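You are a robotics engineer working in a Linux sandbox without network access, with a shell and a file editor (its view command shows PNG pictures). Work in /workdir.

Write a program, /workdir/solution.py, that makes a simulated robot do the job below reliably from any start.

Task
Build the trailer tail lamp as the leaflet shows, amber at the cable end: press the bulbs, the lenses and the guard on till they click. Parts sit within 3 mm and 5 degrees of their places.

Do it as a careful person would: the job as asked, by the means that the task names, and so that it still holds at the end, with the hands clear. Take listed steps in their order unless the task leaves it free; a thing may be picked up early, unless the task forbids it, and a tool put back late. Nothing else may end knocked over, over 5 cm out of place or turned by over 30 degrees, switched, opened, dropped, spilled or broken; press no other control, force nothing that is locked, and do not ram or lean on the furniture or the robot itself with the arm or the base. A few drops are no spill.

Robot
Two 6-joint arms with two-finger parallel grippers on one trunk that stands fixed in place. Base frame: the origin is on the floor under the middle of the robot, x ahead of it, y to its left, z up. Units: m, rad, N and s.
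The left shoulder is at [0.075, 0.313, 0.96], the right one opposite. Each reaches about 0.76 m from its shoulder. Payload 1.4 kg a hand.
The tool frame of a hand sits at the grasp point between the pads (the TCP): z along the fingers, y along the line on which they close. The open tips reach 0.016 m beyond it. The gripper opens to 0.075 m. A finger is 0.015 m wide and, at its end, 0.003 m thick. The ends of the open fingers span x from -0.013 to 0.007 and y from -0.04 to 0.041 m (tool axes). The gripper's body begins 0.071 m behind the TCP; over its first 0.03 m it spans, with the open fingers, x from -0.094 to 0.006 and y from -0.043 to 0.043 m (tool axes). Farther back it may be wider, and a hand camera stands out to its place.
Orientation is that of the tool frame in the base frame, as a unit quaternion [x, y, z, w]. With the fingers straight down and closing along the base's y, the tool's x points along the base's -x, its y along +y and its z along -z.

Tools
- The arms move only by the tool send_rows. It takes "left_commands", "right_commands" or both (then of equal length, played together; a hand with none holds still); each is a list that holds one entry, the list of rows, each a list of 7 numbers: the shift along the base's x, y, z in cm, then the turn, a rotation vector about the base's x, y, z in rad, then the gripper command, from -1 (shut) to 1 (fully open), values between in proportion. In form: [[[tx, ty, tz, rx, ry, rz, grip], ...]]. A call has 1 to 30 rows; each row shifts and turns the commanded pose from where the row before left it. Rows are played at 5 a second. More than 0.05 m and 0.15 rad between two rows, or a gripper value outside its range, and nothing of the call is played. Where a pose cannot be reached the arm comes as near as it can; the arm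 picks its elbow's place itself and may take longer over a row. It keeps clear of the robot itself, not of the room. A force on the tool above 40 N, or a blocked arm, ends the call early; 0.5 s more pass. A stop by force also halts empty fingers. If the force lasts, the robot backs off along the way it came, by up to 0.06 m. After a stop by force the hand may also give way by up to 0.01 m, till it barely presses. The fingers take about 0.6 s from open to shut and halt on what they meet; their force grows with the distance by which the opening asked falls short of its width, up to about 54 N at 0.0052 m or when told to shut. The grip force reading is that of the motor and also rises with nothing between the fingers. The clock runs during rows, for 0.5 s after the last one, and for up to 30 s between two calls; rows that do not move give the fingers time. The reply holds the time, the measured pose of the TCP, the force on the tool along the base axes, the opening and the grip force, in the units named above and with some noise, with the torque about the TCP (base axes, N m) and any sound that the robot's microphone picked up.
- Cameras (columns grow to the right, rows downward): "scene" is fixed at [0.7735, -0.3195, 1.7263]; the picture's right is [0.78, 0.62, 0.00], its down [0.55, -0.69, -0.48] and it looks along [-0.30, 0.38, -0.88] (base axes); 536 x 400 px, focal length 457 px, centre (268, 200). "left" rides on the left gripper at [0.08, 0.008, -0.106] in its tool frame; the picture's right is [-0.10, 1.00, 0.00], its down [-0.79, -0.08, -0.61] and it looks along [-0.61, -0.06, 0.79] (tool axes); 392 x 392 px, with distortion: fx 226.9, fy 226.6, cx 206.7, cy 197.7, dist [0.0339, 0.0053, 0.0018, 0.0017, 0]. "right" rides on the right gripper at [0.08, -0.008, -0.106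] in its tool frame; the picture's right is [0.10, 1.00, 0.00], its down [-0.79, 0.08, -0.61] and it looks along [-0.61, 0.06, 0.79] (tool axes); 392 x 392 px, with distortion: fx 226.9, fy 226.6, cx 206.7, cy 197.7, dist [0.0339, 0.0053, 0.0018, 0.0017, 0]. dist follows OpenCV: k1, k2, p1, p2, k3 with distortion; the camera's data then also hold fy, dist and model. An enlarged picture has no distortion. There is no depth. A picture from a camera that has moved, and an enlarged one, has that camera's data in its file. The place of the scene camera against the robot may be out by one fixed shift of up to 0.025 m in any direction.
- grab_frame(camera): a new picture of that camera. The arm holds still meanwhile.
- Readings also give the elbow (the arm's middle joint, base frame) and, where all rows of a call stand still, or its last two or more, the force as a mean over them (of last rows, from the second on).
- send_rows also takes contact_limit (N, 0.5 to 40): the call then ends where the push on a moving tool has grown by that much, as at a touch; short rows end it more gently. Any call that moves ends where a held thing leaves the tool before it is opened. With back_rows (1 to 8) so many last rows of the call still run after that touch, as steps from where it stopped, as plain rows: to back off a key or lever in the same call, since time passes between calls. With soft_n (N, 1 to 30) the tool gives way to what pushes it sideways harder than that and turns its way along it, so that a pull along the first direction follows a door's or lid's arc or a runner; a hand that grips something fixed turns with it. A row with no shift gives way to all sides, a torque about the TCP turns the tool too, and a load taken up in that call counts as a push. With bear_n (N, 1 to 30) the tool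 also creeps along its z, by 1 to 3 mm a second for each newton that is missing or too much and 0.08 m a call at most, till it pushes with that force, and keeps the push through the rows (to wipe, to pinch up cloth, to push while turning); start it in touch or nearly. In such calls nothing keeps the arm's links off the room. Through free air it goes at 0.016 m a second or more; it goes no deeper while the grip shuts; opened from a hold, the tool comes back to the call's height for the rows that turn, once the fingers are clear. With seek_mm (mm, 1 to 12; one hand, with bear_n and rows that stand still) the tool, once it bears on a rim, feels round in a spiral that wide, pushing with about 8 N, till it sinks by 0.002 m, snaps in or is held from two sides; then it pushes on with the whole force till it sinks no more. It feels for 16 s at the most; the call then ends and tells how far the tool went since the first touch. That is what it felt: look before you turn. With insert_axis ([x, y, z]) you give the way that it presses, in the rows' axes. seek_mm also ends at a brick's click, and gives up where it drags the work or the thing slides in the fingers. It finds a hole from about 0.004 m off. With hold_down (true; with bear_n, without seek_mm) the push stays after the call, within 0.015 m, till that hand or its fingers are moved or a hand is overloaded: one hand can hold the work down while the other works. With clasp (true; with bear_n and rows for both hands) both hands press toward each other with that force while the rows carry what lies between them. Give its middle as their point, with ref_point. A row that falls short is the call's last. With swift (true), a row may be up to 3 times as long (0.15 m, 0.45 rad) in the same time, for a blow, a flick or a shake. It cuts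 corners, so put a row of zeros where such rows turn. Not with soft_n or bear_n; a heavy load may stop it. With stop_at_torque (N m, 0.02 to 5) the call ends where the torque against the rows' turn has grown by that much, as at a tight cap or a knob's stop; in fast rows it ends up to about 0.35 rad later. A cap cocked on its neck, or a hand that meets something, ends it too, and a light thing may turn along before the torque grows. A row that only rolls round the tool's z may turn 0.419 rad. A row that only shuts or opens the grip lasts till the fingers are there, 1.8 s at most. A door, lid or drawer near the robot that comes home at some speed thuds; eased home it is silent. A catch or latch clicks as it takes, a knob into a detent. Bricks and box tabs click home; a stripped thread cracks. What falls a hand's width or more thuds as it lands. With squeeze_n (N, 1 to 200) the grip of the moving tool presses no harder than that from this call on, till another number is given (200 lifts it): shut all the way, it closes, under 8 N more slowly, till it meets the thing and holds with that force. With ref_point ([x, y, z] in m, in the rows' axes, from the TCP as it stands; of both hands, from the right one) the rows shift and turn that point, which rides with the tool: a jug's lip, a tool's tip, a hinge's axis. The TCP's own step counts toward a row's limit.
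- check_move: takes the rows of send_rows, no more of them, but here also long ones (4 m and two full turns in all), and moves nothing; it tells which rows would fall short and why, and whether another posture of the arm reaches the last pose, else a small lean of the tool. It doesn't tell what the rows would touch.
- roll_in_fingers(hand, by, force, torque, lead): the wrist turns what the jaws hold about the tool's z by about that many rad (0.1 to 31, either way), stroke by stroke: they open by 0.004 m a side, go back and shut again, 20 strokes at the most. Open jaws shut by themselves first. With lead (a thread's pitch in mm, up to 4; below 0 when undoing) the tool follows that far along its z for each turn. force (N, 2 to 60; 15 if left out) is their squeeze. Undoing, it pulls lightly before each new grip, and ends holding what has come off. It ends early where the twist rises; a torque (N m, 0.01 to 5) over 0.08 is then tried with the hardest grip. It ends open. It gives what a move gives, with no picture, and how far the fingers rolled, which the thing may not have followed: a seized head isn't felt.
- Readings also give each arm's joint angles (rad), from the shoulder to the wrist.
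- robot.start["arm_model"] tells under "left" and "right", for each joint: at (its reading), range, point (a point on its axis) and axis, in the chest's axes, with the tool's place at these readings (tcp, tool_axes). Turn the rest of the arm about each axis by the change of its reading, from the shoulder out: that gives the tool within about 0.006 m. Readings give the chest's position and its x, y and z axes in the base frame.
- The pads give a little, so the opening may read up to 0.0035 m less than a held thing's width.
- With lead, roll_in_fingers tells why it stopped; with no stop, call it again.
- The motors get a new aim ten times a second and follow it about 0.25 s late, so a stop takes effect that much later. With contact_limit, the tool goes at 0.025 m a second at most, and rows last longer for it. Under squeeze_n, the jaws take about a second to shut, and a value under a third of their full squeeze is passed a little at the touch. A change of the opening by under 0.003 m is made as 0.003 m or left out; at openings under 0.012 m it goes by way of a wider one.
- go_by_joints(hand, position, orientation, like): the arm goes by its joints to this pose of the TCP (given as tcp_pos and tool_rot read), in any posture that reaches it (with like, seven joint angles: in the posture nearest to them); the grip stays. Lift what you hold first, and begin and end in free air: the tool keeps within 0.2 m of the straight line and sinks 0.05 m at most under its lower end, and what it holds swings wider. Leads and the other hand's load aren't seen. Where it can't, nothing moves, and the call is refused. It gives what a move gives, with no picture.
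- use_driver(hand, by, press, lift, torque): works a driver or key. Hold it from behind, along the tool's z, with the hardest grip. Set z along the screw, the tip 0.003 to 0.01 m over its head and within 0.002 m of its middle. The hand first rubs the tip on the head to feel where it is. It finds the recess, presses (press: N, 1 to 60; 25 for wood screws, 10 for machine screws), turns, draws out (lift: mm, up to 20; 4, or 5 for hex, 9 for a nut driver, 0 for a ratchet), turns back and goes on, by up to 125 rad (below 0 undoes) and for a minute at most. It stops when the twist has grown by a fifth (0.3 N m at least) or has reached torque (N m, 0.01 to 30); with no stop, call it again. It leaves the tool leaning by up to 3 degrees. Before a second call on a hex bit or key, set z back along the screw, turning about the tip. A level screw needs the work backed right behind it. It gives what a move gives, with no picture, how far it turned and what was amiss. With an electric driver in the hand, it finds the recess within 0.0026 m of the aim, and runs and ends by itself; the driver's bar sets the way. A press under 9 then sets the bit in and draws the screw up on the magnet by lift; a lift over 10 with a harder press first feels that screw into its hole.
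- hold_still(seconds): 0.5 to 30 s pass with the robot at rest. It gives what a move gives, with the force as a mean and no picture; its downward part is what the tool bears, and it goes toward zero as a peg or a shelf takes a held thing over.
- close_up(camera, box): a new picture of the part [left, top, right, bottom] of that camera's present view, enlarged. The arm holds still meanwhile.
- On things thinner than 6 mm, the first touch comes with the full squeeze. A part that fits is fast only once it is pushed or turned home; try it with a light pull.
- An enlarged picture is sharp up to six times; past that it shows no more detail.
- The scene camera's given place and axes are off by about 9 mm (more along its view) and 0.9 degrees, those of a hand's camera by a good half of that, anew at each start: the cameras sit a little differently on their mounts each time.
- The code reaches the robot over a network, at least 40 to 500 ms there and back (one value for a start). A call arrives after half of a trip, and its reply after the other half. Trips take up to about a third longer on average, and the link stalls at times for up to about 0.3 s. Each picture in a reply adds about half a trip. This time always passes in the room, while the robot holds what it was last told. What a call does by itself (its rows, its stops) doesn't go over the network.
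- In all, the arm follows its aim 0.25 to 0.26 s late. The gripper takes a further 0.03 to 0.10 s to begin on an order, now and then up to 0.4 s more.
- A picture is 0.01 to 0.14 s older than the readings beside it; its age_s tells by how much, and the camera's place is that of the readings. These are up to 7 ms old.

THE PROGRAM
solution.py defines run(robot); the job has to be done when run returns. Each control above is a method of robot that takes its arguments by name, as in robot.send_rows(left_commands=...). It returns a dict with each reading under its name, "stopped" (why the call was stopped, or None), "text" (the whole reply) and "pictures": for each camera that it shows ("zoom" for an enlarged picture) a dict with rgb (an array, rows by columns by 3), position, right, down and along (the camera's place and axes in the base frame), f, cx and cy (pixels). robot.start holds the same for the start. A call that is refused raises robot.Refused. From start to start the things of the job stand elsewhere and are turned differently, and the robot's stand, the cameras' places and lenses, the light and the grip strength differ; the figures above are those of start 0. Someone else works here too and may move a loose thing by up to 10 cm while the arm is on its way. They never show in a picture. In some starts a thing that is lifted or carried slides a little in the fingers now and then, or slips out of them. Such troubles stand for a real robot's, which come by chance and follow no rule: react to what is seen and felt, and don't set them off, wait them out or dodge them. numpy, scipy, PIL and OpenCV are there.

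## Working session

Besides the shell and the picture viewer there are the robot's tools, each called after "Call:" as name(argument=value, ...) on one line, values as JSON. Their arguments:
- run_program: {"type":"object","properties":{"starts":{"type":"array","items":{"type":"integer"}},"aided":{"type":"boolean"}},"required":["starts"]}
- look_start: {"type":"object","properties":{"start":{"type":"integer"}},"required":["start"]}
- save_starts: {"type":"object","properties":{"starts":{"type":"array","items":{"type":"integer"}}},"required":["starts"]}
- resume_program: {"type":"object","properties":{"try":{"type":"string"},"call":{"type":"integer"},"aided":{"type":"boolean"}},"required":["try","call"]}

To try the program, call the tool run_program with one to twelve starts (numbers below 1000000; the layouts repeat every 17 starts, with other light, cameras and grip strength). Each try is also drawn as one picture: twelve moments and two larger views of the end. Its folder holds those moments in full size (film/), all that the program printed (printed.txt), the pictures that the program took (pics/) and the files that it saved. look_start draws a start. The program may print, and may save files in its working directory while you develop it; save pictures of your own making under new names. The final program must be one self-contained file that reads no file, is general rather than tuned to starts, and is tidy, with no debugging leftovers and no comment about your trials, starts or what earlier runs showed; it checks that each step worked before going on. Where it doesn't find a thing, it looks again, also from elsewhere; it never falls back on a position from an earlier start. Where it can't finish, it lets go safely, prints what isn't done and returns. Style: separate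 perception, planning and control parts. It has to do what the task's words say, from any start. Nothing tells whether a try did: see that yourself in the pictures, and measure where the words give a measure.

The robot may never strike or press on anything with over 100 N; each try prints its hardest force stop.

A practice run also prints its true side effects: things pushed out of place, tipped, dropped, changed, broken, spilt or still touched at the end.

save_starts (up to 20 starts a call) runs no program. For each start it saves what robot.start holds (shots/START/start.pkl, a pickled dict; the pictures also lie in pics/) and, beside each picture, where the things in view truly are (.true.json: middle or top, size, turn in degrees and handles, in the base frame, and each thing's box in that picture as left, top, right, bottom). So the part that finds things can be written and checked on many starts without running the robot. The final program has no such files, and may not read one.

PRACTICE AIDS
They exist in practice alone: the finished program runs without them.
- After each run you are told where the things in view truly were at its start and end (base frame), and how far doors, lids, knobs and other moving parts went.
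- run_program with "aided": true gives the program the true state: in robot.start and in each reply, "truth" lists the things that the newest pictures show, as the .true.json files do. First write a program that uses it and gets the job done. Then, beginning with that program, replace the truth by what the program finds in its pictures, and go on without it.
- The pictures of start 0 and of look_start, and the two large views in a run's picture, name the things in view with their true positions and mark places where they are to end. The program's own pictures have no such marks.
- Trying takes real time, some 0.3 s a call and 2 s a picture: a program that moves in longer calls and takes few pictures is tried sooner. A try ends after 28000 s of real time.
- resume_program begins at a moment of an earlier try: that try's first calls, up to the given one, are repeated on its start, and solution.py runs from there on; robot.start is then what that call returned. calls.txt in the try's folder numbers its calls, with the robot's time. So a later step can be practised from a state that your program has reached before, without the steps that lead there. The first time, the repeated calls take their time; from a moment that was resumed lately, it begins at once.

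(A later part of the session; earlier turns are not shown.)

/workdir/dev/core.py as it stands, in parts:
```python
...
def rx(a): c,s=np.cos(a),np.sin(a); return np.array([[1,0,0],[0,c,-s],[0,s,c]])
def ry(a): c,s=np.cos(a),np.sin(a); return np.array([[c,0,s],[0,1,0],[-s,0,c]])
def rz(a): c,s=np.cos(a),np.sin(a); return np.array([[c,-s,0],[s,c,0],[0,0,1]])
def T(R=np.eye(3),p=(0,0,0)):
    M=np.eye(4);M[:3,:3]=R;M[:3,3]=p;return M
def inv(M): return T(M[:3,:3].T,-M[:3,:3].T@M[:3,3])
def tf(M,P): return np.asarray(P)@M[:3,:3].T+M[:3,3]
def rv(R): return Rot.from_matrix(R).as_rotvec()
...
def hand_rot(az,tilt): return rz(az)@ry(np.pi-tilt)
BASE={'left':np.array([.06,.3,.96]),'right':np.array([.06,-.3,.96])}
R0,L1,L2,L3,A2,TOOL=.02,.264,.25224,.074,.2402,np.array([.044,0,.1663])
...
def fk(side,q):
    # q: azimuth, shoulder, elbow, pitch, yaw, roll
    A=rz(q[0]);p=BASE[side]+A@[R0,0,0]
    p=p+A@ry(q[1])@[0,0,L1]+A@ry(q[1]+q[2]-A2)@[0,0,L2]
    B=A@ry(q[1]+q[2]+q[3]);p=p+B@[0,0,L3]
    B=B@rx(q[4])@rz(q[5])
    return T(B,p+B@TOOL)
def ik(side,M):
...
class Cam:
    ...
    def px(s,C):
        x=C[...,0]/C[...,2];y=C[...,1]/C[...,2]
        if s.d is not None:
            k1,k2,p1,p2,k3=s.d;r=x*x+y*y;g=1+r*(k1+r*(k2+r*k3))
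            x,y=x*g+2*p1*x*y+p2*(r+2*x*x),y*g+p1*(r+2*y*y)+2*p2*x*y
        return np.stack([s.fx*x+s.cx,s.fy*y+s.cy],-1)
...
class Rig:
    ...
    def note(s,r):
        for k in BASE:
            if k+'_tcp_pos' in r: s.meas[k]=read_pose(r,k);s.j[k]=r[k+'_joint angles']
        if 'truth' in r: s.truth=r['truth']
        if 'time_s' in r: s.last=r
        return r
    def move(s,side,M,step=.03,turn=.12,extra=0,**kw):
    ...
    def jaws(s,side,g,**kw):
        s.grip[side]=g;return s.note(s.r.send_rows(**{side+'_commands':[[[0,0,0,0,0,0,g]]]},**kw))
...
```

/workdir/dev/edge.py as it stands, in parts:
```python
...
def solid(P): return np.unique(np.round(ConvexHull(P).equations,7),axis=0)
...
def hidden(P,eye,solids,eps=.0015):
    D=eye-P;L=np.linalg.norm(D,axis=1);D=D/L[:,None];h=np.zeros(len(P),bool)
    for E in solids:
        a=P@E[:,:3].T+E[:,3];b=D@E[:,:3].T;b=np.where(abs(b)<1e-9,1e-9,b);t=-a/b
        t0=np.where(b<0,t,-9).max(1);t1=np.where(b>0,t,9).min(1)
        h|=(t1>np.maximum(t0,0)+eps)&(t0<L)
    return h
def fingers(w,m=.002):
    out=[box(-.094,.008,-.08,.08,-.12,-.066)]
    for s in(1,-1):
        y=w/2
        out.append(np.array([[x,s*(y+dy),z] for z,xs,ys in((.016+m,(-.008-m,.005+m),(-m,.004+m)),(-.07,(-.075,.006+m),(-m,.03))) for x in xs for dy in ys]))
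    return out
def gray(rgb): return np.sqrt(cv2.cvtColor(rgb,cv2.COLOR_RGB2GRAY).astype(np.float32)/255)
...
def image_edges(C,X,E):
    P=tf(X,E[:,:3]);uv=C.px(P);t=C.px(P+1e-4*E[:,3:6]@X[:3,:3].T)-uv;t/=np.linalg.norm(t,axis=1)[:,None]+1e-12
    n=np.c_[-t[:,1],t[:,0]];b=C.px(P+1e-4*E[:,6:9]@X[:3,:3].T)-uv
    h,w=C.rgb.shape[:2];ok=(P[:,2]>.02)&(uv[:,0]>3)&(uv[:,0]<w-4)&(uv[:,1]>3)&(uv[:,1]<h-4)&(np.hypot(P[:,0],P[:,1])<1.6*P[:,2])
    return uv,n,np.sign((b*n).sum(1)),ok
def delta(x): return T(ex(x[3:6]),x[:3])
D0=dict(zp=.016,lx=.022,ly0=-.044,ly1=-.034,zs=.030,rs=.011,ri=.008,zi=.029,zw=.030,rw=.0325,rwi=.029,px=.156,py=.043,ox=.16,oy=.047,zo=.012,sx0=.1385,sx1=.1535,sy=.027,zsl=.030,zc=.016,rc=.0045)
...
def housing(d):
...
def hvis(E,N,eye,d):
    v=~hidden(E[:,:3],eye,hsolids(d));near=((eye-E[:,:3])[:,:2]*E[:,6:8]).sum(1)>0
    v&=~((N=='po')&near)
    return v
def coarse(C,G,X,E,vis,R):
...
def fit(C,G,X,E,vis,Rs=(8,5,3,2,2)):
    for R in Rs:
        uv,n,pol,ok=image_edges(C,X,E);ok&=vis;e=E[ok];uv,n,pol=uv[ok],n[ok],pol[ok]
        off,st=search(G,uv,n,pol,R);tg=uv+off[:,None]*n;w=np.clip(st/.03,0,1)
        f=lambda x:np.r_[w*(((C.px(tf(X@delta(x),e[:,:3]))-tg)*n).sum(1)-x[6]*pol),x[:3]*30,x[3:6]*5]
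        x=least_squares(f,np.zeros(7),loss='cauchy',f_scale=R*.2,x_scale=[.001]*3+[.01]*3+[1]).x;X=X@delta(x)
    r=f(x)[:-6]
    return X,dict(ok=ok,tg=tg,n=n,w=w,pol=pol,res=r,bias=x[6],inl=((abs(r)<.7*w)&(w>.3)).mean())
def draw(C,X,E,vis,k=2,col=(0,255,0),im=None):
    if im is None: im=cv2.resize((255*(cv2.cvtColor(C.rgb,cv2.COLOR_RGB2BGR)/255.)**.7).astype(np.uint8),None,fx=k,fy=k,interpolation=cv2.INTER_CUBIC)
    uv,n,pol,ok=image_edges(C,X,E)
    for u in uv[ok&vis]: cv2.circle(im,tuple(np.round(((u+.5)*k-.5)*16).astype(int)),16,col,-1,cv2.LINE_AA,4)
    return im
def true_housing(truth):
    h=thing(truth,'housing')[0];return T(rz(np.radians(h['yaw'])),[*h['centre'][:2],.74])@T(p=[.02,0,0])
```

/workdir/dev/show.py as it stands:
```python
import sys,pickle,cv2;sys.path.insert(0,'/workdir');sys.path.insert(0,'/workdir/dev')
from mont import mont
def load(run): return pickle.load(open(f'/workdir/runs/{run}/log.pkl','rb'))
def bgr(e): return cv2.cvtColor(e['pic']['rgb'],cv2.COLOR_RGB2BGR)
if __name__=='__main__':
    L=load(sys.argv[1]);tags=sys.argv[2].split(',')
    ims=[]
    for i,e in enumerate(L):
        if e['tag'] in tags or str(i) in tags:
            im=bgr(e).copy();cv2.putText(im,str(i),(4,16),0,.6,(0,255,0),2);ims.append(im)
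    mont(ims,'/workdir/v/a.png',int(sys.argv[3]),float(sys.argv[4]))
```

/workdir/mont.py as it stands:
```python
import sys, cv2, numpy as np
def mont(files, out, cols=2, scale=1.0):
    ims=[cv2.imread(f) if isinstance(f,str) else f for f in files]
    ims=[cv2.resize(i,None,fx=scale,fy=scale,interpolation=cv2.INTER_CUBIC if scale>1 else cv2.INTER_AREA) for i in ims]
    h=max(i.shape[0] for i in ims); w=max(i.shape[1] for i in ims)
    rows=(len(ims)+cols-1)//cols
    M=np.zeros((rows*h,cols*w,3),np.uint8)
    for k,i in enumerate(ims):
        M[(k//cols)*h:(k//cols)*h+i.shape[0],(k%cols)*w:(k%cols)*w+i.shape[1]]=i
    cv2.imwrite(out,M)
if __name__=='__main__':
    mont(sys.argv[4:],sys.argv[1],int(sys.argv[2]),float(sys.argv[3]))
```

View /workdir/v/a.png

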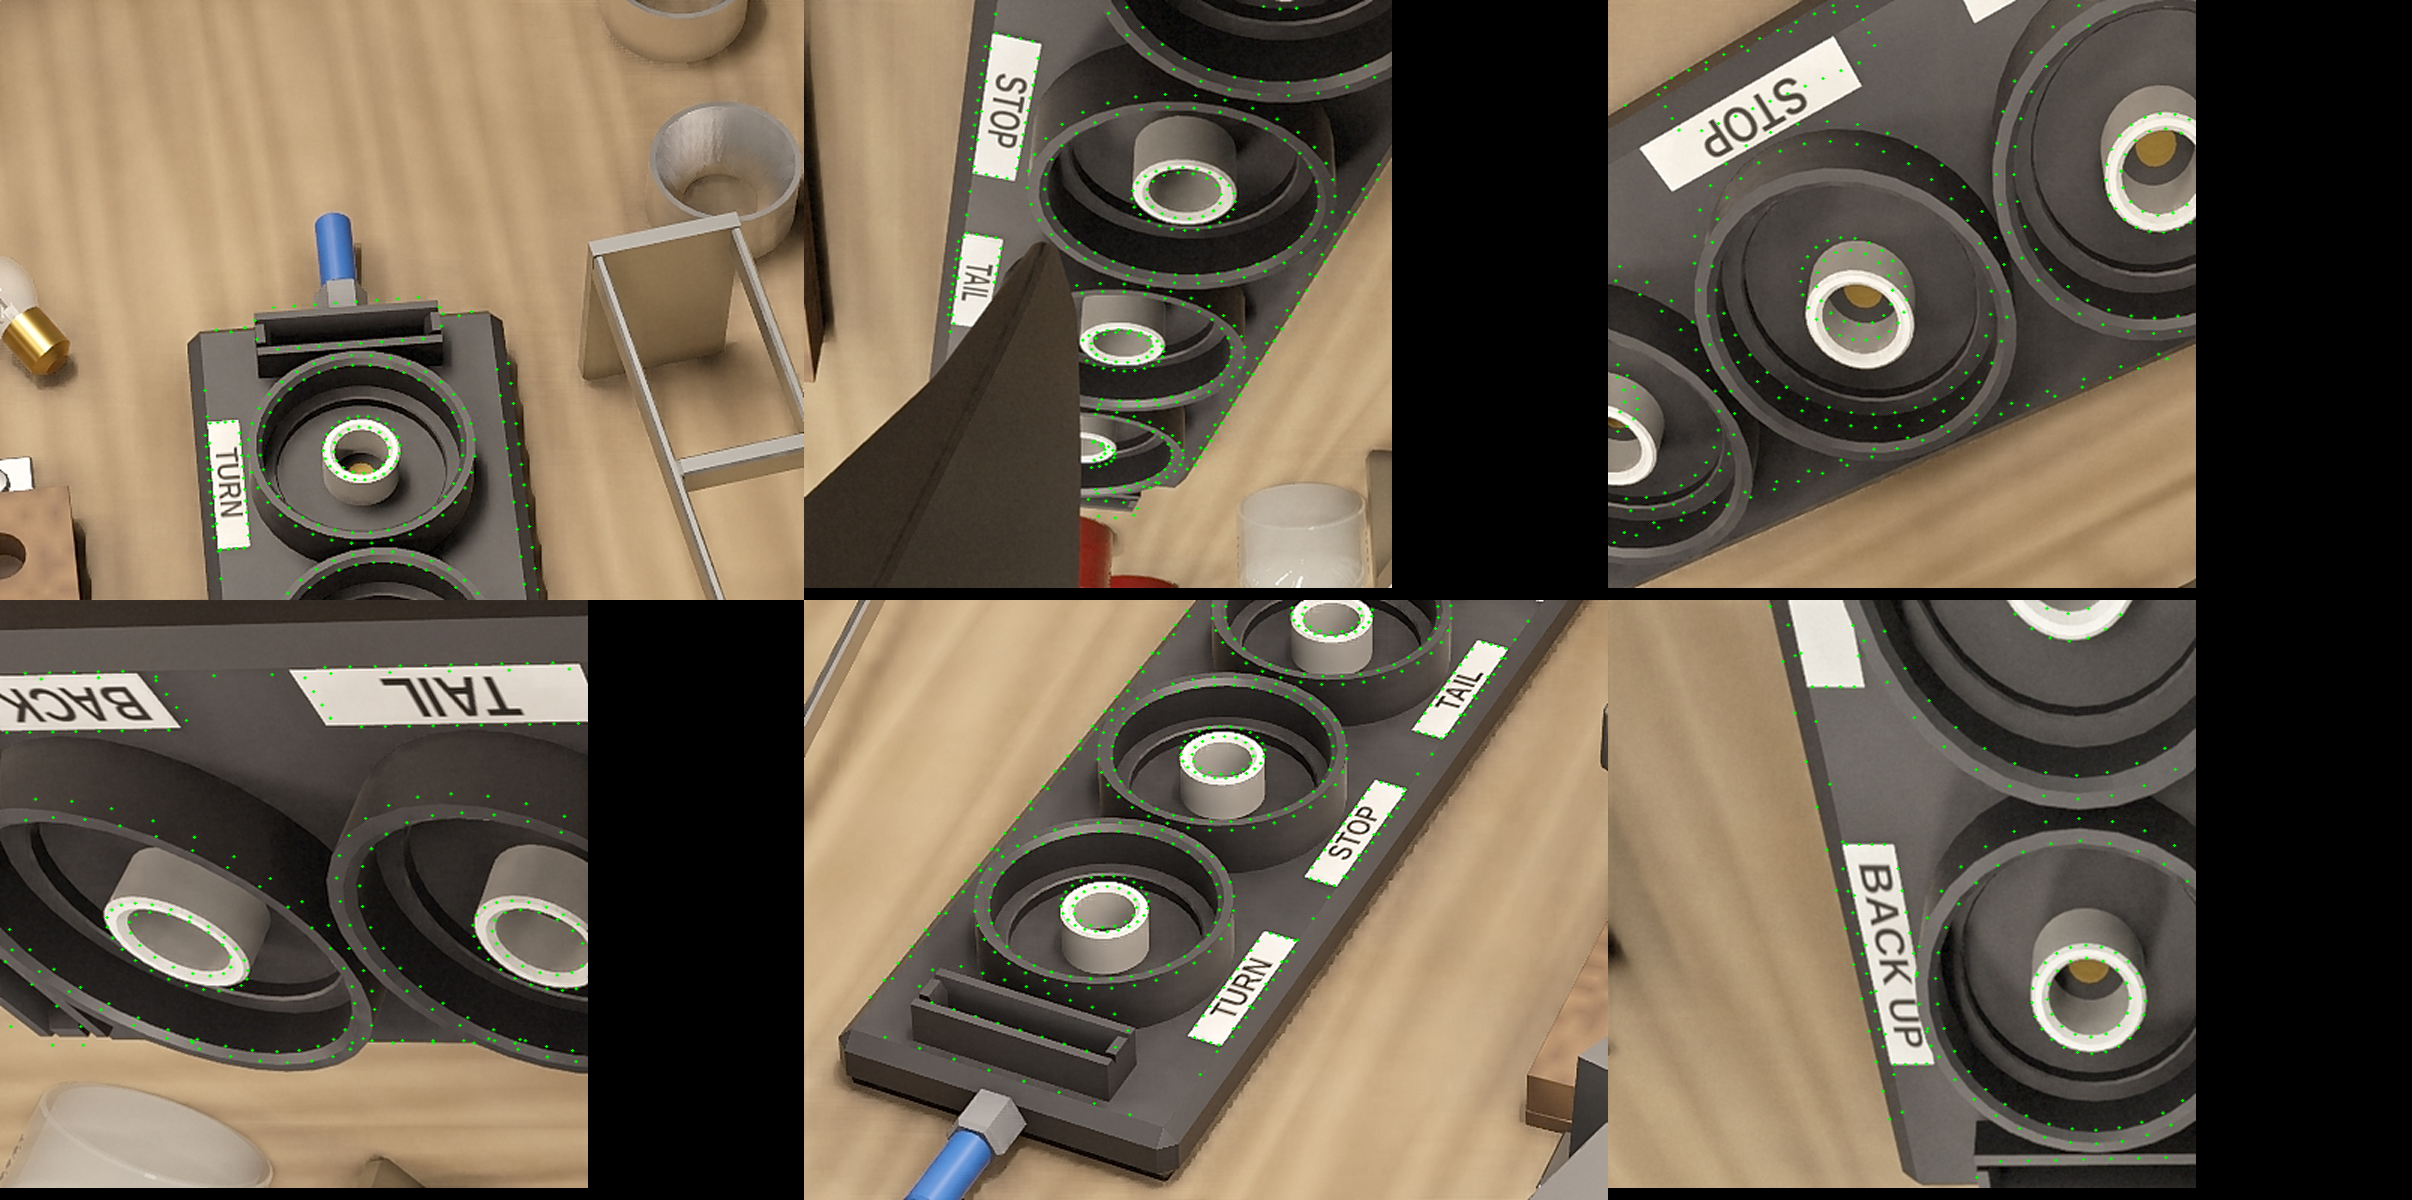

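```bash
cd /workdir/dev; cat > t3.py <<'EOF'
from show import *
from edge import *
V=[v for v in pickle.load(open('/tmp/V.pkl','rb')) if v['inl']>.33]
d=dict(D0);d.update(zw=.034,zs=.031,zi=.030,zsl=.030,zo=.012)
keys=[k for k in d if k not in('zw','zc','rc')]
for it,Rs in enumerate([(8,5,3),(6,4,3),(4,3),(3,2),(2,2),(2,2),(2,)]):
    E,N=housing(d);dE=[]
    for k in keys:
        dd=dict(d);dd[k]+=1e-5;dE.append((housing(dd)[0]-E)[:,:3]/1e-5)
    A=np.eye(len(keys))*1e5;b=np.zeros(len(keys))
    for v in V:
        C=v['C'];v['X'],I=fit(C,v['G'],v['X'],E,v['vis'],Rs if v['tag']!='cal' else [min(r,3) for r in Rs]);v['inl']=I['inl'];v['bias']=I['bias'];X=v['X'];v['I']=I
        if I['inl']<.4+.02*it or v['tag']=='cal': continue
        P=E[I['ok'],:3];f=lambda X,P:I['w']*((C.px(tf(X,P))-I['tg'])*I['n']).sum(1)
        r0=f(X,P);Jp=np.array([(f(X@delta(np.eye(6)[i]*1e-6),P)-r0)/1e-6 for i in range(6)]+[-I['w']*I['pol']]).T
        Jd=np.array([(f(X,P+1e-6*e[I['ok']])-r0)/1e-6 for e in dE]).T
        r=I['res'];w=1/np.sqrt(1+(r/(.4*Rs[-1]))**2);Jp*=w[:,None];Jd*=w[:,None];r=r*w
        Jd=Jd-Jp@np.linalg.lstsq(Jp,Jd,rcond=None)[0]
        A+=Jd.T@Jd;b+=Jd.T@r
    x=-np.linalg.solve(A,b)
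    for k,xx in zip(keys,x): d[k]+=xx*1.3
    print({k:round(float(d[k])*1000,2) for k in d},np.mean([v['inl'] for v in V if v['tag']!='cal']),np.mean([v['inl'] for v in V if v['tag']=='cal']))
for t in ('cal','calz','hous'): print(t,np.median([v['bias'] for v in V if v['tag']==t]))
E,N=housing(d)
mont([draw(v['C'],v['X'],E,v['vis'],1.5) for v in V if v['tag']=='calz'][::5][:6],'/workdir/v/a.png',3,1)
EOF
time python3 t3.py
```

```text
{'zp': 18.76, 'lx': 21.79, 'ly0': -42.73, 'ly1': -34.07, 'zs': 31.0, 'rs': 10.83, 'ri': 7.94, 'zi': 30.61, 'zw': 34.0, 'rw': 32.28, 'rwi': 29.0, 'px': 156.11, 'py': 43.08, 'ox': 160.48, 'oy': 47.51, 'zo': 13.75, 'sx0': 138.42, 'sx1': 153.55, 'sy': 26.96, 'zsl': 30.49, 'zc': 16.0, 'rc': 4.5} 0.43773254304058057 0.6024536656290077
{'zp': 19.27, 'lx': 21.81, 'ly0': -42.94, 'ly1': -34.23, 'zs': 31.06, 'rs': 10.79, 'ri': 8.05, 'zi': 30.57, 'zw': 34.0, 'rw': 32.18, 'rwi': 28.9, 'px': 156.17, 'py': 43.15, 'ox': 160.7, 'oy': 47.76, 'zo': 13.96, 'sx0': 138.39, 'sx1': 153.53, 'sy': 26.93, 'zsl': 30.62, 'zc': 16.0, 'rc': 4.5} 0.6027118504261367 0.7773019813237927
{'zp': 19.45, 'lx': 21.78, 'ly0': -42.9, 'ly1': -34.25, 'zs': 31.22, 'rs': 10.78, 'ri': 8.06, 'zi': 30.74, 'zw': 34.0, 'rw': 32.13, 'rwi': 28.83, 'px': 156.25, 'py': 43.17, 'ox': 160.71, 'oy': 47.74, 'zo': 14.27, 'sx0': 138.38, 'sx1': 153.56, 'sy': 26.85, 'zsl': 30.8, 'zc': 16.0, 'rc': 4.5} 0.6306513052722598 0.8024834877141722
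{'zp': 19.57, 'lx': 21.82, 'ly0': -42.92, 'ly1': -34.19, 'zs': 31.42, 'rs': 10.82, 'ri': 8.02, 'zi': 30.93, 'zw': 34.0, 'rw': 32.14, 'rwi': 28.75, 'px': 156.25, 'py': 43.13, 'ox': 160.51, 'oy': 47.58, 'zo': 14.69, 'sx0': 138.39, 'sx1': 153.56, 'sy': 26.83, 'zsl': 31.0, 'zc': 16.0, 'rc': 4.5} 0.6530816347694854 0.8020016071760745
{'zp': 19.72, 'lx': 21.9, 'ly0': -42.95, 'ly1': -34.09, 'zs': 31.62, 'rs': 10.9, 'ri': 7.94, 'zi': 31.13, 'zw': 34.0, 'rw': 32.18, 'rwi': 28.71, 'px': 156.22, 'py': 43.1, 'ox': 160.24, 'oy': 47.37, 'zo': 15.23, 'sx0': 138.38, 'sx1': 153.54, 'sy': 26.83, 'zsl': 31.19, 'zc': 16.0, 'rc': 4.5} 0.6950762007025965 0.7980433300581138
{'zp': 19.79, 'lx': 21.95, 'ly0': -42.97, 'ly1': -34.03, 'zs': 31.72, 'rs': 10.94, 'ri': 7.9, 'zi': 31.23, 'zw': 34.0, 'rw': 32.19, 'rwi': 28.69, 'px': 156.18, 'py': 43.08, 'ox': 160.05, 'oy': 47.18, 'zo': 15.65, 'sx0': 138.38, 'sx1': 153.53, 'sy': 26.84, 'zsl': 31.3, 'zc': 16.0, 'rc': 4.5} 0.7222044454891583 0.7943819846491845
{'zp': 19.83, 'lx': 21.99, 'ly0': -42.99, 'ly1': -33.97, 'zs': 31.77, 'rs': 10.98, 'ri': 7.85, 'zi': 31.28, 'zw': 34.0, 'rw': 32.21, 'rwi': 28.67, 'px': 156.18, 'py': 43.07, 'ox': 159.94, 'oy': 47.05, 'zo': 15.87, 'sx0': 138.38, 'sx1': 153.54, 'sy': 26.82, 'zsl': 31.36, 'zc': 16.0, 'rc': 4.5} 0.7308755297420657 0.7879511327656658
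cal 0.3173525001478452
calz 0.4360321050861279
hous 0.2757463091818585
real	0m15.350s
user	0m16.323s
sys	0m0.175s
```

View /workdir/v/a.png

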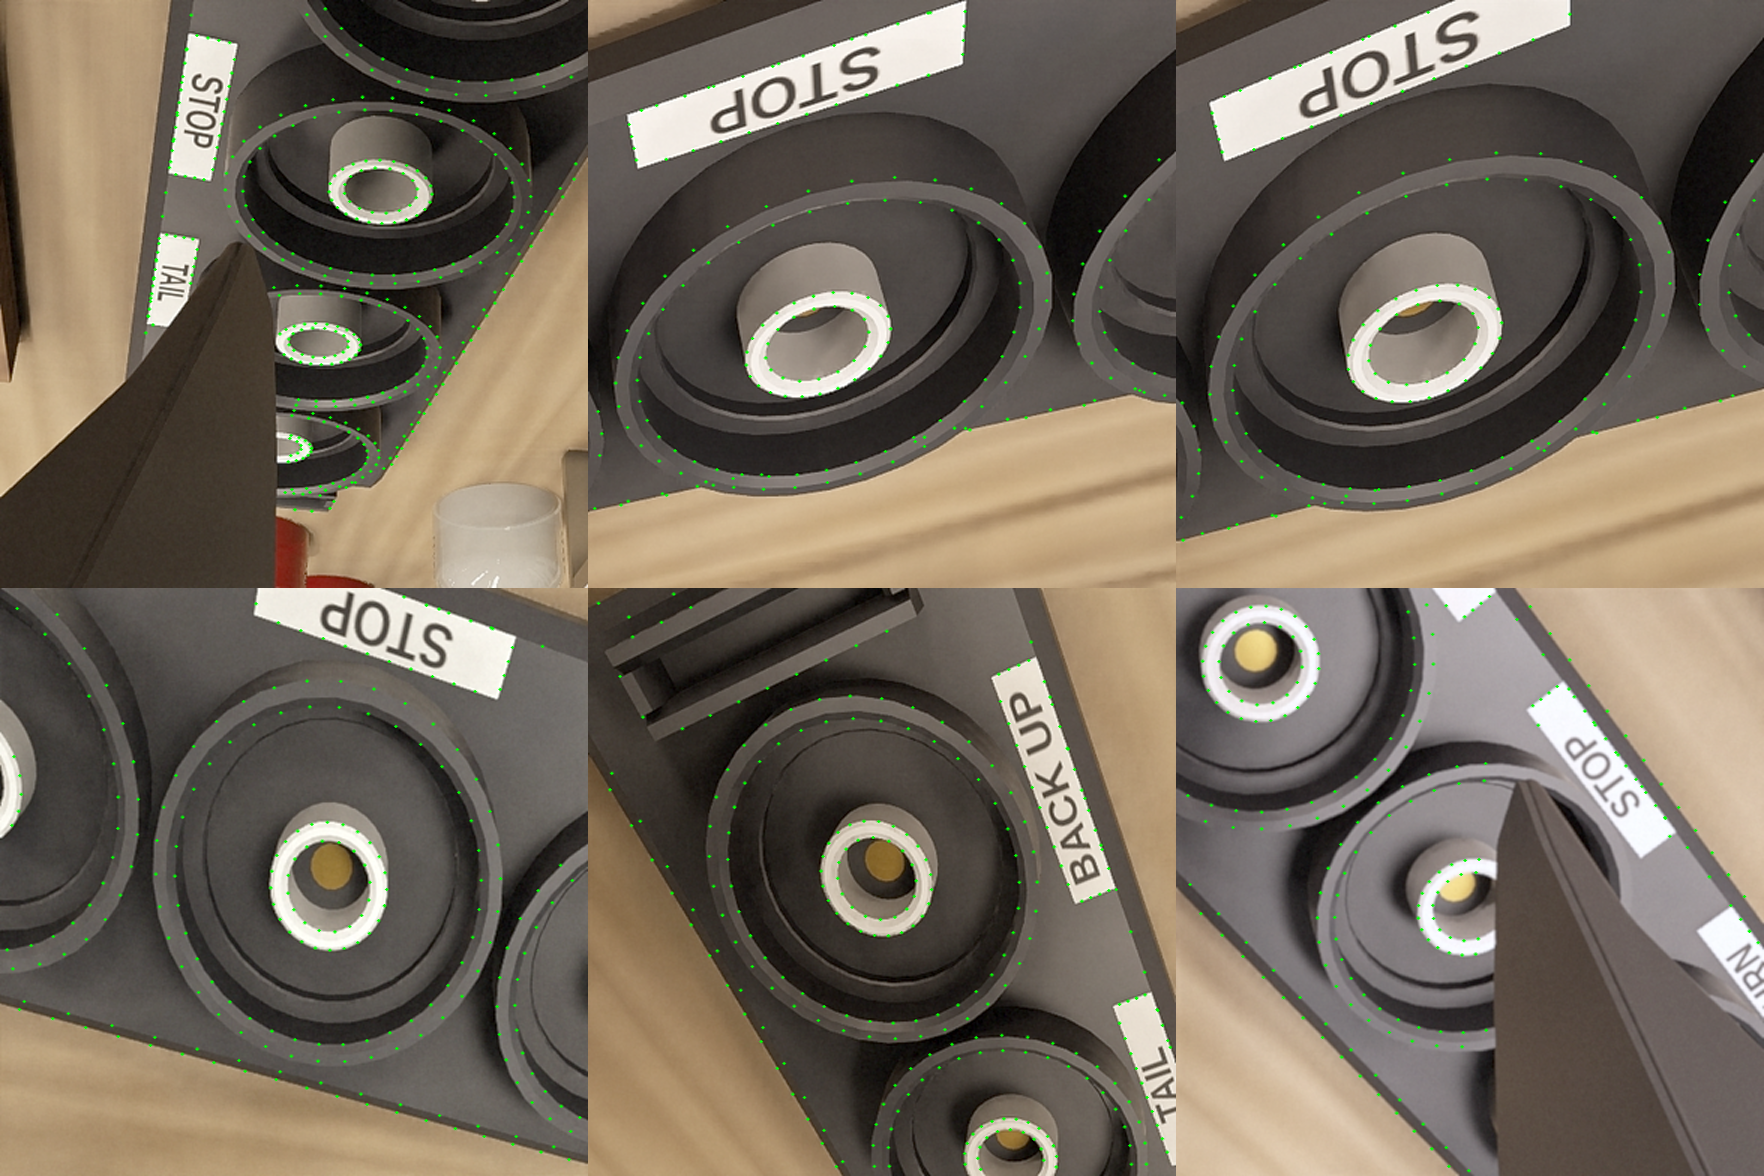

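```bash
cd /workdir/dev; cat >> edge.py <<'EOF'
D0.update(zp=.0201,lx=.022,ly0=-.043,ly1=-.034,zs=.032,rs=.011,ri=.0078,zi=.0313,zw=.034,rw=.0322,rwi=.0287,px=.156,py=.043,ox=.16,oy=.047,zo=.016,sx0=.1384,sx1=.1536,sy=.0268,zsl=.032)
EOF
cat > t4.py <<'EOF'
from show import *
from edge import *
d=D0;E,N=housing(d);out=[]
for run in sys.argv[1:]:
    L=load(run);H=true_housing(L[0]['truth']);corr=None
    for i,e in enumerate(L):
        if e['tag'] not in('cal','calz'): continue
        C=Cam(e['pic']);G=gray(C.rgb);X=inv(C.M)@H
        if e['tag']=='calz': X=corr@X
        vis=hvis(E,N,inv(X)[:3,3],d);TC=inv(e['meas'][e['cam']])@C.M
        vis_=lambda X:vis&~hidden(tf(TC@X,E[:,:3]),TC[:3,3],[solid(p) for p in fingers(.075)])
        uv,n,pol,ok=image_edges(C,X,E)
        if (ok&vis_(X)).sum()<150: corr=np.eye(4);continue
        if e['tag']=='cal':
            best=None
            for a in (0,.04,-.04,.08,-.08):
                X1,s=coarse(C,G,T(rz(a))@X,E,vis_(X),30)
                if best is None or s>best[0]: best=(s,X1)
            X=best[1]
        X,info=fit(C,G,X,E,vis_(X),(5,3,3) if e['tag']=='cal' else (10,6));v=vis_(X);X,info=fit(C,G,X,E,v,(2,2,1.5))
        Mc=H@inv(X);TT=Mc@inv(TC);M=e['meas'][e['cam']];q=ik(e['cam'],M)
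        if e['tag']=='cal': corr=X@inv(inv(C.M)@H)
        if run==sys.argv[1] and i<50: print(i,e['cam'][0],e['tag'],'%.2f'%info['inl'],info['ok'].sum(),np.round(q,2),np.round((TT[:3,3]-M[:3,3])*1000,1),np.round(np.degrees(rv(TT[:3,:3]@M[:3,:3].T)),2),'lag',np.round((q-ik(e['cam'],e['cmd'][e['cam']]))*1000))
        out.append(dict(run=run,i=i,side=e['cam'],tag=e['tag'],inl=info['inl'],n=info['ok'].sum(),Mc=Mc,C=C.M,meas=M,cmd=e['cmd'][e['cam']],j=e['j'][e['cam']],H=H,last=e['last']))
pickle.dump(out,open('/tmp/cal.pkl','wb'))
EOF
time python3 t4.py 004_start0 004_start9 004_start1
```

```text
13 l cal 0.75 492 [-0.41  0.98  0.92  1.15 -0.06 -0.73] [5.1 5.3 1.5] [ 1.32  1.91 -2.81] lag [  4. -23.  30. -20.   6.  -8.]
14 l cal 0.73 526 [-0.44  0.68  1.36  1.12 -0.01  0.99] [-0.5 -0.6  1.2] [ 0.74  2.59 -2.76] lag [  6.  12.   1.   1.  -3. -10.]
15 l cal 0.80 554 [-0.25  0.09  2.27  0.31  0.03  0.05] [ 3.7 -1.3 -0.7] [ 1.24  2.18 -3.07] lag [-4.  9. -9.  9.  4. 10.]
16 l calz 0.73 395 [-0.25  0.09  2.27  0.31  0.03  0.05] [ 3.1 -1.5 -0.6] [ 1.35  2.05 -3.16] lag [-4.  9. -9.  9.  4. 10.]
17 l cal 0.81 635 [-0.4   0.91  1.    1.2  -0.1  -1.35] [4.1 8.8 1.3] [ 1.69  1.78 -2.97] lag [ -1.  -8.   3.  -3. -10.   2.]
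20 l cal 0.80 588 [ 0.04  0.54  1.63  1.14  0.26 -1.01] [6.2 3.1 0.7] [-0.28  1.08 -2.94] lag [ -5.   1.  15. -18. -12. -12.]
21 l cal 0.84 702 [-0.42  0.68  1.25  1.12 -0.12 -1.03] [4.3 6.6 1.6] [ 1.68  1.9  -2.83] lag [ 6. -6.  4. -4.  9. -9.]
22 l calz 0.77 298 [-0.42  0.68  1.25  1.12 -0.12 -1.03] [4.5 6.7 1.3] [ 1.44  1.99 -2.89] lag [ 6. -6.  4. -4.  9. -9.]
23 l cal 0.81 728 [-0.17  0.82  1.12  1.37  0.12 -0.63] [6.9 1.9 2.7] [-0.08  1.47 -3.01] lag [ -0. -15.  10.  -9. -10.  -6.]
24 l cal 0.83 405 [-0.17  0.64  1.32  1.32  0.    0.06] [ 7.  -2.7  1.7] [-0.7   2.06 -2.93] lag [ -7.  19. -13.   9.   9. -11.]
27 l cal 0.81 639 [-0.26  0.51  1.54  1.25 -0.07  0.53] [ 5.8 -1.8  0.4] [-0.95  2.69 -2.58] lag [ 5. 16. -8.  7. 12. -7.]
28 l calz 0.64 434 [-0.26  0.51  1.54  1.25 -0.07  0.53] [ 4.7 -2.6  2.1] [-0.41  2.49 -2.64] lag [ 5. 16. -8.  7. 12. -7.]
29 l cal 0.81 659 [-0.45  0.4   1.63  0.91 -0.34 -0.99] [4.1 6.7 0.7] [ 2.11  2.46 -2.88] lag [ 9. 10.  1. -1.  8. 12.]
30 l cal 0.82 692 [-0.23  0.99  0.92  1.41  0.21 -0.82] [6.1 2.7 1.8] [ 0.24  1.27 -2.98] lag [ -5. -20.  15. -13. -11.  -9.]
31 l cal 0.72 635 [-0.46  0.43  1.74  0.91  0.17  1.14] [-1.3  1.9  1.3] [ 0.61  2.44 -2.76] lag [ 7. 15. -4.  3. -3. -7.]
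32 l calz 0.71 330 [-0.46  0.43  1.74  0.91  0.17  1.14] [-1.6  1.6  1.5] [ 0.95  2.37 -2.82] lag [ 7. 15. -4.  3. -3. -7.]
35 l cal 0.76 608 [-0.28  0.54  1.54  0.96 -0.16 -1.06] [3.5 3.9 2.1] [ 1.12  2.47 -3.25] lag [ -5. -15.  18. -12.   6.   4.]
36 l cal 0.78 642 [-0.31  0.92  1.02  1.22  0.12 -1.35] [4.7 8.5 0.4] [ 1.07  1.54 -2.86] lag [  2. -25.  33. -21. -16.   0.]
37 l cal 0.84 424 [-0.29  0.65  1.39  1.32  0.12 -0.48] [8.1 2.3 1.9] [-0.22  1.67 -2.92] lag [ -3.   2.  23. -25.   7. -14.]
38 l calz 0.83 293 [-0.29  0.65  1.39  1.32  0.12 -0.48] [7.  1.3 2.2] [ 0.04  1.45 -2.94] lag [ -3.   2.  23. -25.   7. -14.]
39 l cal 0.79 651 [-0.36  0.55  1.5   0.96 -0.22 -1.01] [4.3 6.  1.3] [ 1.53  2.5  -2.92] lag [ 2. 12.  4.  2.  6.  1.]
42 l cal 0.69 557 [-0.48  0.71  1.41  1.08 -0.08  0.76] [ 2.1 -0.5  1.6] [ 0.54  2.51 -2.68] lag [  7. -16.   8. -12.  -1. -11.]
43 l cal 0.84 714 [-0.36  0.28  1.77  0.88 -0.23 -0.82] [3.5 3.6 0.8] [ 1.53  2.39 -3.25] lag [-9.  5. 11. -7.  7.  1.]
44 l calz 0.74 304 [-0.36  0.28  1.77  0.88 -0.23 -0.82] [3.3 3.  0.9] [ 1.65  2.4  -3.24] lag [-9.  5. 11. -7.  7.  1.]
45 l cal 0.81 582 [-0.36  0.75  1.22  1.24  0.06 -0.76] [7.4 5.4 2. ] [ 0.77  1.63 -2.74] lag [  4. -20.  21. -10. -11.  -7.]
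46 l cal 0.80 501 [-0.36  0.93  0.8   1.31 -0.04 -0.56] [4.4 2.8 1.7] [ 1.01  2.   -2.92] lag [ -2. -17.  10.  -7.   7.  -9.]
49 l cal 0.73 343 [-0.26  0.41  1.84  0.87 -0.28 -1.46] [2.6 4.8 2.6] [ 1.45  2.82 -3.14] lag [-2.  4. 12. -7. 10. 13.]
real	0m10.604s
user	0m10.406s
sys	0m0.385s
```

```bash
cd /workdir/dev; cat > t5.py <<'EOF'
from edge import *
import sys
O=pickle.load(open('/tmp/cal.pkl','rb'))
def frames(side,q):
    A=rz(q[0]);p1=BASE[side];p2=p1+A@[R0,0,0];p3=p2+A@ry(q[1])@[0,0,L1];p4=p3+A@ry(q[1]+q[2]-A2)@[0,0,L2]
    B=A@ry(q[1]+q[2]+q[3]);p5=p4+B@[0,0,L3];B2=B@rx(q[4])@rz(q[5])
    return np.array([p1,p2,p3,p4,p5,p5]),np.array([[0,0,1],A[:,1],A[:,1],A[:,1],B[:,0],B2[:,2]]),B2
def grav(side,q):
    P,A,B=frames(side,q)
    ms=[(1,1.2,(P[1]+P[2])/2),(2,.9,(P[2]+P[3])/2),(3,.45,(P[3]+P[4])/2),(4,.35,P[4]),(5,.6,P[4]+B@[0,0,.07])]
    return np.array([sum(A[j]@np.cross(c-P[j],[0,0,-9.81*m]) for k,m,c in ms if k>=j) for j in range(6)])
def run(name,side,use):
    S=[o for o in O if o['run']==name and o['side']==side and o['inl']>.55 and o['tag']=='cal']
    if not S: return
    TC=np.mean([inv(o['meas'])@o['C'] for o in S],0)
    for o in S:
        o['q']=ik(side,o['C']@inv(TC));o['g']=grav(side,o['q']);o['lag']=o['q']-ik(side,o['cmd'])
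    def f(x):
        r=[]
        for o in S:
            q=o['q']+x[:6]*('off' in use)+x[15:21]*o['g']*('flex' in use)+x[21:27]*np.tanh(o['lag']/.004)*('lag' in use)+x[27:33]*np.tanh(o['g']/.05)*('gs' in use)+x[33:39]*(o['q']-[0,.6,1.4,1.1,0,0])*('sc' in use)
            M=delta(x[39:45]*('base' in use))@fk(side,q)@TC@delta(x[6:12])
            Mc=o['H']@T(rz(x[14]),[x[12],x[13],0])@inv(o['H'])@o['Mc']
            a=M@inv(TC);b=Mc@inv(TC)
            r.append(np.r_[(b[:3,3]-a[:3,3])*1000,np.degrees(rv(b[:3,:3]@a[:3,:3].T))*2])
        return np.r_[np.ravel(r),x[:6]/.05*.3,x[6:9]/.005*.3,x[9:12]/.01*.3,x[12:14]/.0004*.3,x[14]/.006*.3,x[15:39]/.03*.3,x[39:]/.01*.3]
    x=least_squares(f,np.zeros(45),x_scale=.01,loss='soft_l1',f_scale=.7).x
    r=f(x)[:6*len(S)].reshape(-1,6);r[:,3:]/=2
    print(name,side,use,len(S),'rms',np.round(np.sqrt((r**2).mean(0)),2))
    if len(use)>3 or len(sys.argv)>1:
        print('   off',np.round(np.degrees(x[:6]),2),'mount',np.round(x[6:9]*1000,1),np.round(np.degrees(x[9:12]),2))
        for k,n in enumerate(('flex','lag','gs','sc')):
            if n in use: print('   ',n,np.round(x[15+6*k:21+6*k]*1000,1))
        if 'base' in use: print('    base',np.round(x[39:]*1000,1))
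    return S,r
for name in sorted({o['run'] for o in O}):
  for side in BASE:
    for use in (['off'],['off','flex'],['off','flex','lag'],['off','flex','lag','gs'],['off','flex','lag','gs','sc','base']):
        run(name,side,use)
EOF
time python3 t5.py
```

```text
004_start0 left ['off'] 22 rms [0.89 1.14 0.73 0.21 0.2  0.17]
004_start0 left ['off', 'flex'] 22 rms [0.69 1.15 0.67 0.2  0.13 0.17]
004_start0 left ['off', 'flex', 'lag'] 22 rms [0.59 0.68 0.44 0.18 0.1  0.06]
004_start0 left ['off', 'flex', 'lag', 'gs'] 22 rms [0.48 0.64 0.43 0.18 0.11 0.06]
   off [ 0.76  0.7  -0.81  2.41 -0.1   2.48] mount [-1.9  5.1  1.6] [-0.6  -0.35 -0.07]
    flex [ 0.  -0.6  2.5  0.1  6.   0. ]
    lag [ 3.9  1.3 -0.4 -1.6  2.2  0.7]
    gs [ 0.   4.4 -5.1  3.3 -1.6  0. ]
004_start0 left ['off', 'flex', 'lag', 'gs', 'sc', 'base'] 22 rms [0.41 0.48 0.36 0.13 0.11 0.06]
   off [-0.19  0.89  0.47  2.59  0.05  2.35] mount [-1.7  5.5  1.3] [-0.69 -0.32 -0.07]
    flex [ 0.  -0.8 -1.5  0.4  5.  -0. ]
    lag [ 2.9  1.2 -0.4 -0.7  1.5  0.7]
    gs [ 0.   5.6  2.9  2.6 -1.6 -0. ]
    sc [ -4.3   0.7  -9.   -8.6 -10.1   0.1]
    base [ 26.1  -1.1  -3.3  -3.6 -16.5  -5.6]
004_start0 right ['off'] 22 rms [0.93 0.93 0.84 0.13 0.09 0.11]
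004_start0 right ['off', 'flex'] 22 rms [0.89 0.92 0.81 0.11 0.1  0.11]
004_start0 right ['off', 'flex', 'lag'] 22 rms [0.31 0.3  0.63 0.11 0.1  0.05]
004_start0 right ['off', 'flex', 'lag', 'gs'] 22 rms [0.32 0.3  0.63 0.11 0.1  0.05]
   off [-0.   -1.41  0.11  0.08  0.63  0.55] mount [ 7.  -0.4 -6.6] [-0.42 -0.14 -0.3 ]
    flex [-0.   2.6  0.6 12.9 40.3 -0. ]
    lag [ 3.9  1.2 -0.2 -0.1  1.3  0.7]
    gs [ 0.  -8.7  0.7  0.5  0.1  0. ]
004_start0 right ['off', 'flex', 'lag', 'gs', 'sc', 'base'] 22 rms [0.22 0.28 0.29 0.07 0.07 0.04]
   off [-0.56 -0.66 -0.4   0.92 -0.02  0.7 ] mount [ 6.9  1.8 -8.3] [-0.02 -0.12 -0.27]
    flex [-0.   1.   0.2 -7.5  1.4  0. ]
    lag [ 3.8  0.9  0.2 -0.1  1.1  0.6]
    gs [-0.  -4.1 -2.5  5.7  0.9 -0. ]
    sc [ -0.1   2.3  -0.5 -14.7  -0.1  -2.8]
    base [  8.8  -1.1 -10.   -3.9 -12.4   2. ]
004_start1 right ['off'] 19 rms [0.87 0.69 0.54 0.25 0.24 0.13]
004_start1 right ['off', 'flex'] 19 rms [0.69 0.75 0.54 0.27 0.22 0.12]
004_start1 right ['off', 'flex', 'lag'] 19 rms [0.57 0.65 0.44 0.28 0.2  0.14]
004_start1 right ['off', 'flex', 'lag', 'gs'] 19 rms [0.52 0.61 0.42 0.29 0.19 0.15]
   off [-0.73 -0.08 -0.39  4.17  0.39  5.69] mount [ 1.  -4.3 -5.1] [-0.27  0.04  0.23]
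    flex [ 0.   1.   3.6 -1.4 39.1 -0. ]
    lag [ 5.4  1.4 -0.5 -0.1 -0.1  2.2]
    gs [ 0.  -0.5 -2.5  2.3 -2.9  0. ]
004_start1 right ['off', 'flex', 'lag', 'gs', 'sc', 'base'] 19 rms [0.36 0.43 0.21 0.14 0.17 0.1 ]
   off [-0.    4.85 -0.09  3.31  0.17  5.46] mount [ 1.  -3.7 -5.8] [-0.35  0.05  0.22]
    flex [  0.  -10.    6.2  -0.1   2.5  -0. ]
    lag [ 5.2  1.  -0.7  0.1  1.1  0.8]
    gs [-0.  26.3 -0.5  2.4 -2.   0. ]
    sc [  1.5  46.2 -17.   -5.3  -8.9  -2.4]
    base [ 40.4  -8.1   0.6  -2.2 -21.7   5.7]
004_start9 left ['off'] 22 rms [0.62 1.38 0.7  0.19 0.2  0.2 ]
004_start9 left ['off', 'flex'] 22 rms [0.47 1.09 0.49 0.29 0.21 0.19]
004_start9 left ['off', 'flex', 'lag'] 22 rms [0.4  0.67 0.38 0.26 0.19 0.12]
004_start9 left ['off', 'flex', 'lag', 'gs'] 22 rms [0.36 0.69 0.38 0.24 0.19 0.12]
   off [ 0.22 -1.41 -1.08 -1.61  0.73 -1.15] mount [-2.8  1.2 -6.3] [-0.16  0.16  0.16]
    flex [-0.   2.1  9.3 -2.1 23.6 -0. ]
    lag [ 3.3  1.  -0.1  0.2  3.5  1.6]
    gs [-0.  -8.7 -6.7  1.5 -0.5  0. ]
004_start9 left ['off', 'flex', 'lag', 'gs', 'sc', 'base'] 22 rms [0.36 0.52 0.25 0.15 0.15 0.09]
   off [ 0.32 -0.15 -0.27 -1.12  1.17 -1.02] mount [-2.7  3.9 -8.6] [-0.1   0.15  0.16]
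    flex [-0.   1.   1.3 -5.2  1.9 -0. ]
    lag [ 2.4  0.5 -0.   0.7  2.5  1.2]
    gs [-0.  -0.9 -1.7  1.6 -0.5 -0. ]
    sc [-8.6 -7.4 -7.2 -8.8 -2.2 -0.3]
    base [  6.8   1.2  -5.9   0.8 -13.9  -1.6]
004_start9 right ['off'] 22 rms [0.81 1.11 0.52 0.14 0.16 0.16]
004_start9 right ['off', 'flex'] 22 rms [0.76 1.07 0.51 0.12 0.16 0.16]
004_start9 right ['off', 'flex', 'lag'] 22 rms [0.58 0.51 0.39 0.13 0.13 0.11]
004_start9 right ['off', 'flex', 'lag', 'gs'] 22 rms [0.55 0.49 0.39 0.13 0.12 0.11]
   off [-0.18  0.25 -0.36  0.53  0.52  0.5 ] mount [-0.2  3.4 -3. ] [-0.06  0.05  0.07]
    flex [-0.   0.4  1.   1.8 13.6  0. ]
    lag [3.9 0.8 0.5 0.1 0.2 0.9]
    gs [ 0.   1.6 -2.2  2.3 -0.9  0. ]
004_start9 right ['off', 'flex', 'lag', 'gs', 'sc', 'base'] 22 rms [0.48 0.48 0.22 0.1  0.13 0.08]
   off [-0.2  -0.69  1.19  0.72  0.04  0.61] mount [-0.1  3.4 -2.9] [-0.09  0.04  0.07]
    flex [-0.   2.9 -5.9  6.3  1.7 -0. ]
    lag [3.6 0.9 0.4 0.3 0.4 0.5]
    gs [ 0.  -4.3  7.4  2.  -0.4  0. ]
    sc [  0.4 -13.3  -2.5  -1.7  -5.   -0. ]
    base [ 13.   -2.4  -3.8  -1.6 -11.6   3.1]
real	0m51.099s
user	1m25.219s
sys	0m0.111s
```

```bash
cd /workdir; cat > solution.py <<'EOF'
import sys;sys.path.insert(0,'/workdir/dev')
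from core import *
def jq(g,side):
    j=np.array(g.j[side]);return j
def run(robot):
    g=Rig(robot);side='right'
    g.move('left',T(hand_rot(1.3,0),BASE['left']+[.08,.27,.04]))
    M=T(hand_rot(0,0),[.42,-.30,.87]);g.move(side,M,extra=2)
    q0=ik(side,M)
    def rd():
        return ik(side,g.meas[side])
    for j in range(6):
        out=[];d=0
        for st in [.02]+[.003]*3+[-.004]*14+[.002]*3+[.03]+[.001]*4:
            d+=st;q=q0.copy();q[j]+=d;g.move(side,fk(side,q));out.append((round(d*1000),round((rd()-q0)[j]*1000,1)))
        print('joint',j,' '.join('%d:%.1f'%o for o in out))
        g.move(side,M)
    print('creep')
    g.move(side,T(hand_rot(0,0),[.42,-.30,.84]))
    for i in range(4):
        print(g.meas[side][:3,3],(rd()-ik(side,g.cmd[side]))*1000);g.note(robot.hold_still(seconds=1))
    # touch the table with shut fingers
    g.jaws(side,-1)
    M=T(hand_rot(0,0),[.36,-.40,.86]);g.move(side,M)
    M=T(hand_rot(0,0),[.36,-.40,.78]);g.move(side,M)
    for i in range(22):
        M[2,3]-=.002;r=g.move(side,M);print('cmd z %.4f'%M[2,3],g.meas[side][:3,3],r[side+'_contact_force'],r['stopped'])
        if r['stopped']: break
    M[2,3]=.78;g.move(side,M);print(g.meas[side][:3,3])
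    r=g.note(robot.send_rows(right_commands=[[[0,0,-.2,0,0,0,-1]]*20],contact_limit=6));print(r['text'])
    r=g.note(robot.send_rows(right_commands=[[[0,0,0,0,0,0,-1]]*2]));print(r['text'])
    r=g.note(robot.send_rows(right_commands=[[[0,0,1,0,0,0,-1]]*2]));print(r['text'])
    r=g.note(robot.send_rows(right_commands=[[[0,0,0,0,0,0,-1]]*15],bear_n=15));print(r['text'])
    r=g.note(robot.send_rows(right_commands=[[[0,0,0,0,0,0,-1]]*2]));print(r['text'])
    r=g.note(robot.send_rows(right_commands=[[[0,0,1,0,0,0,-1]]*2]));print(r['text'])
EOF
```

```text
(no output)
```

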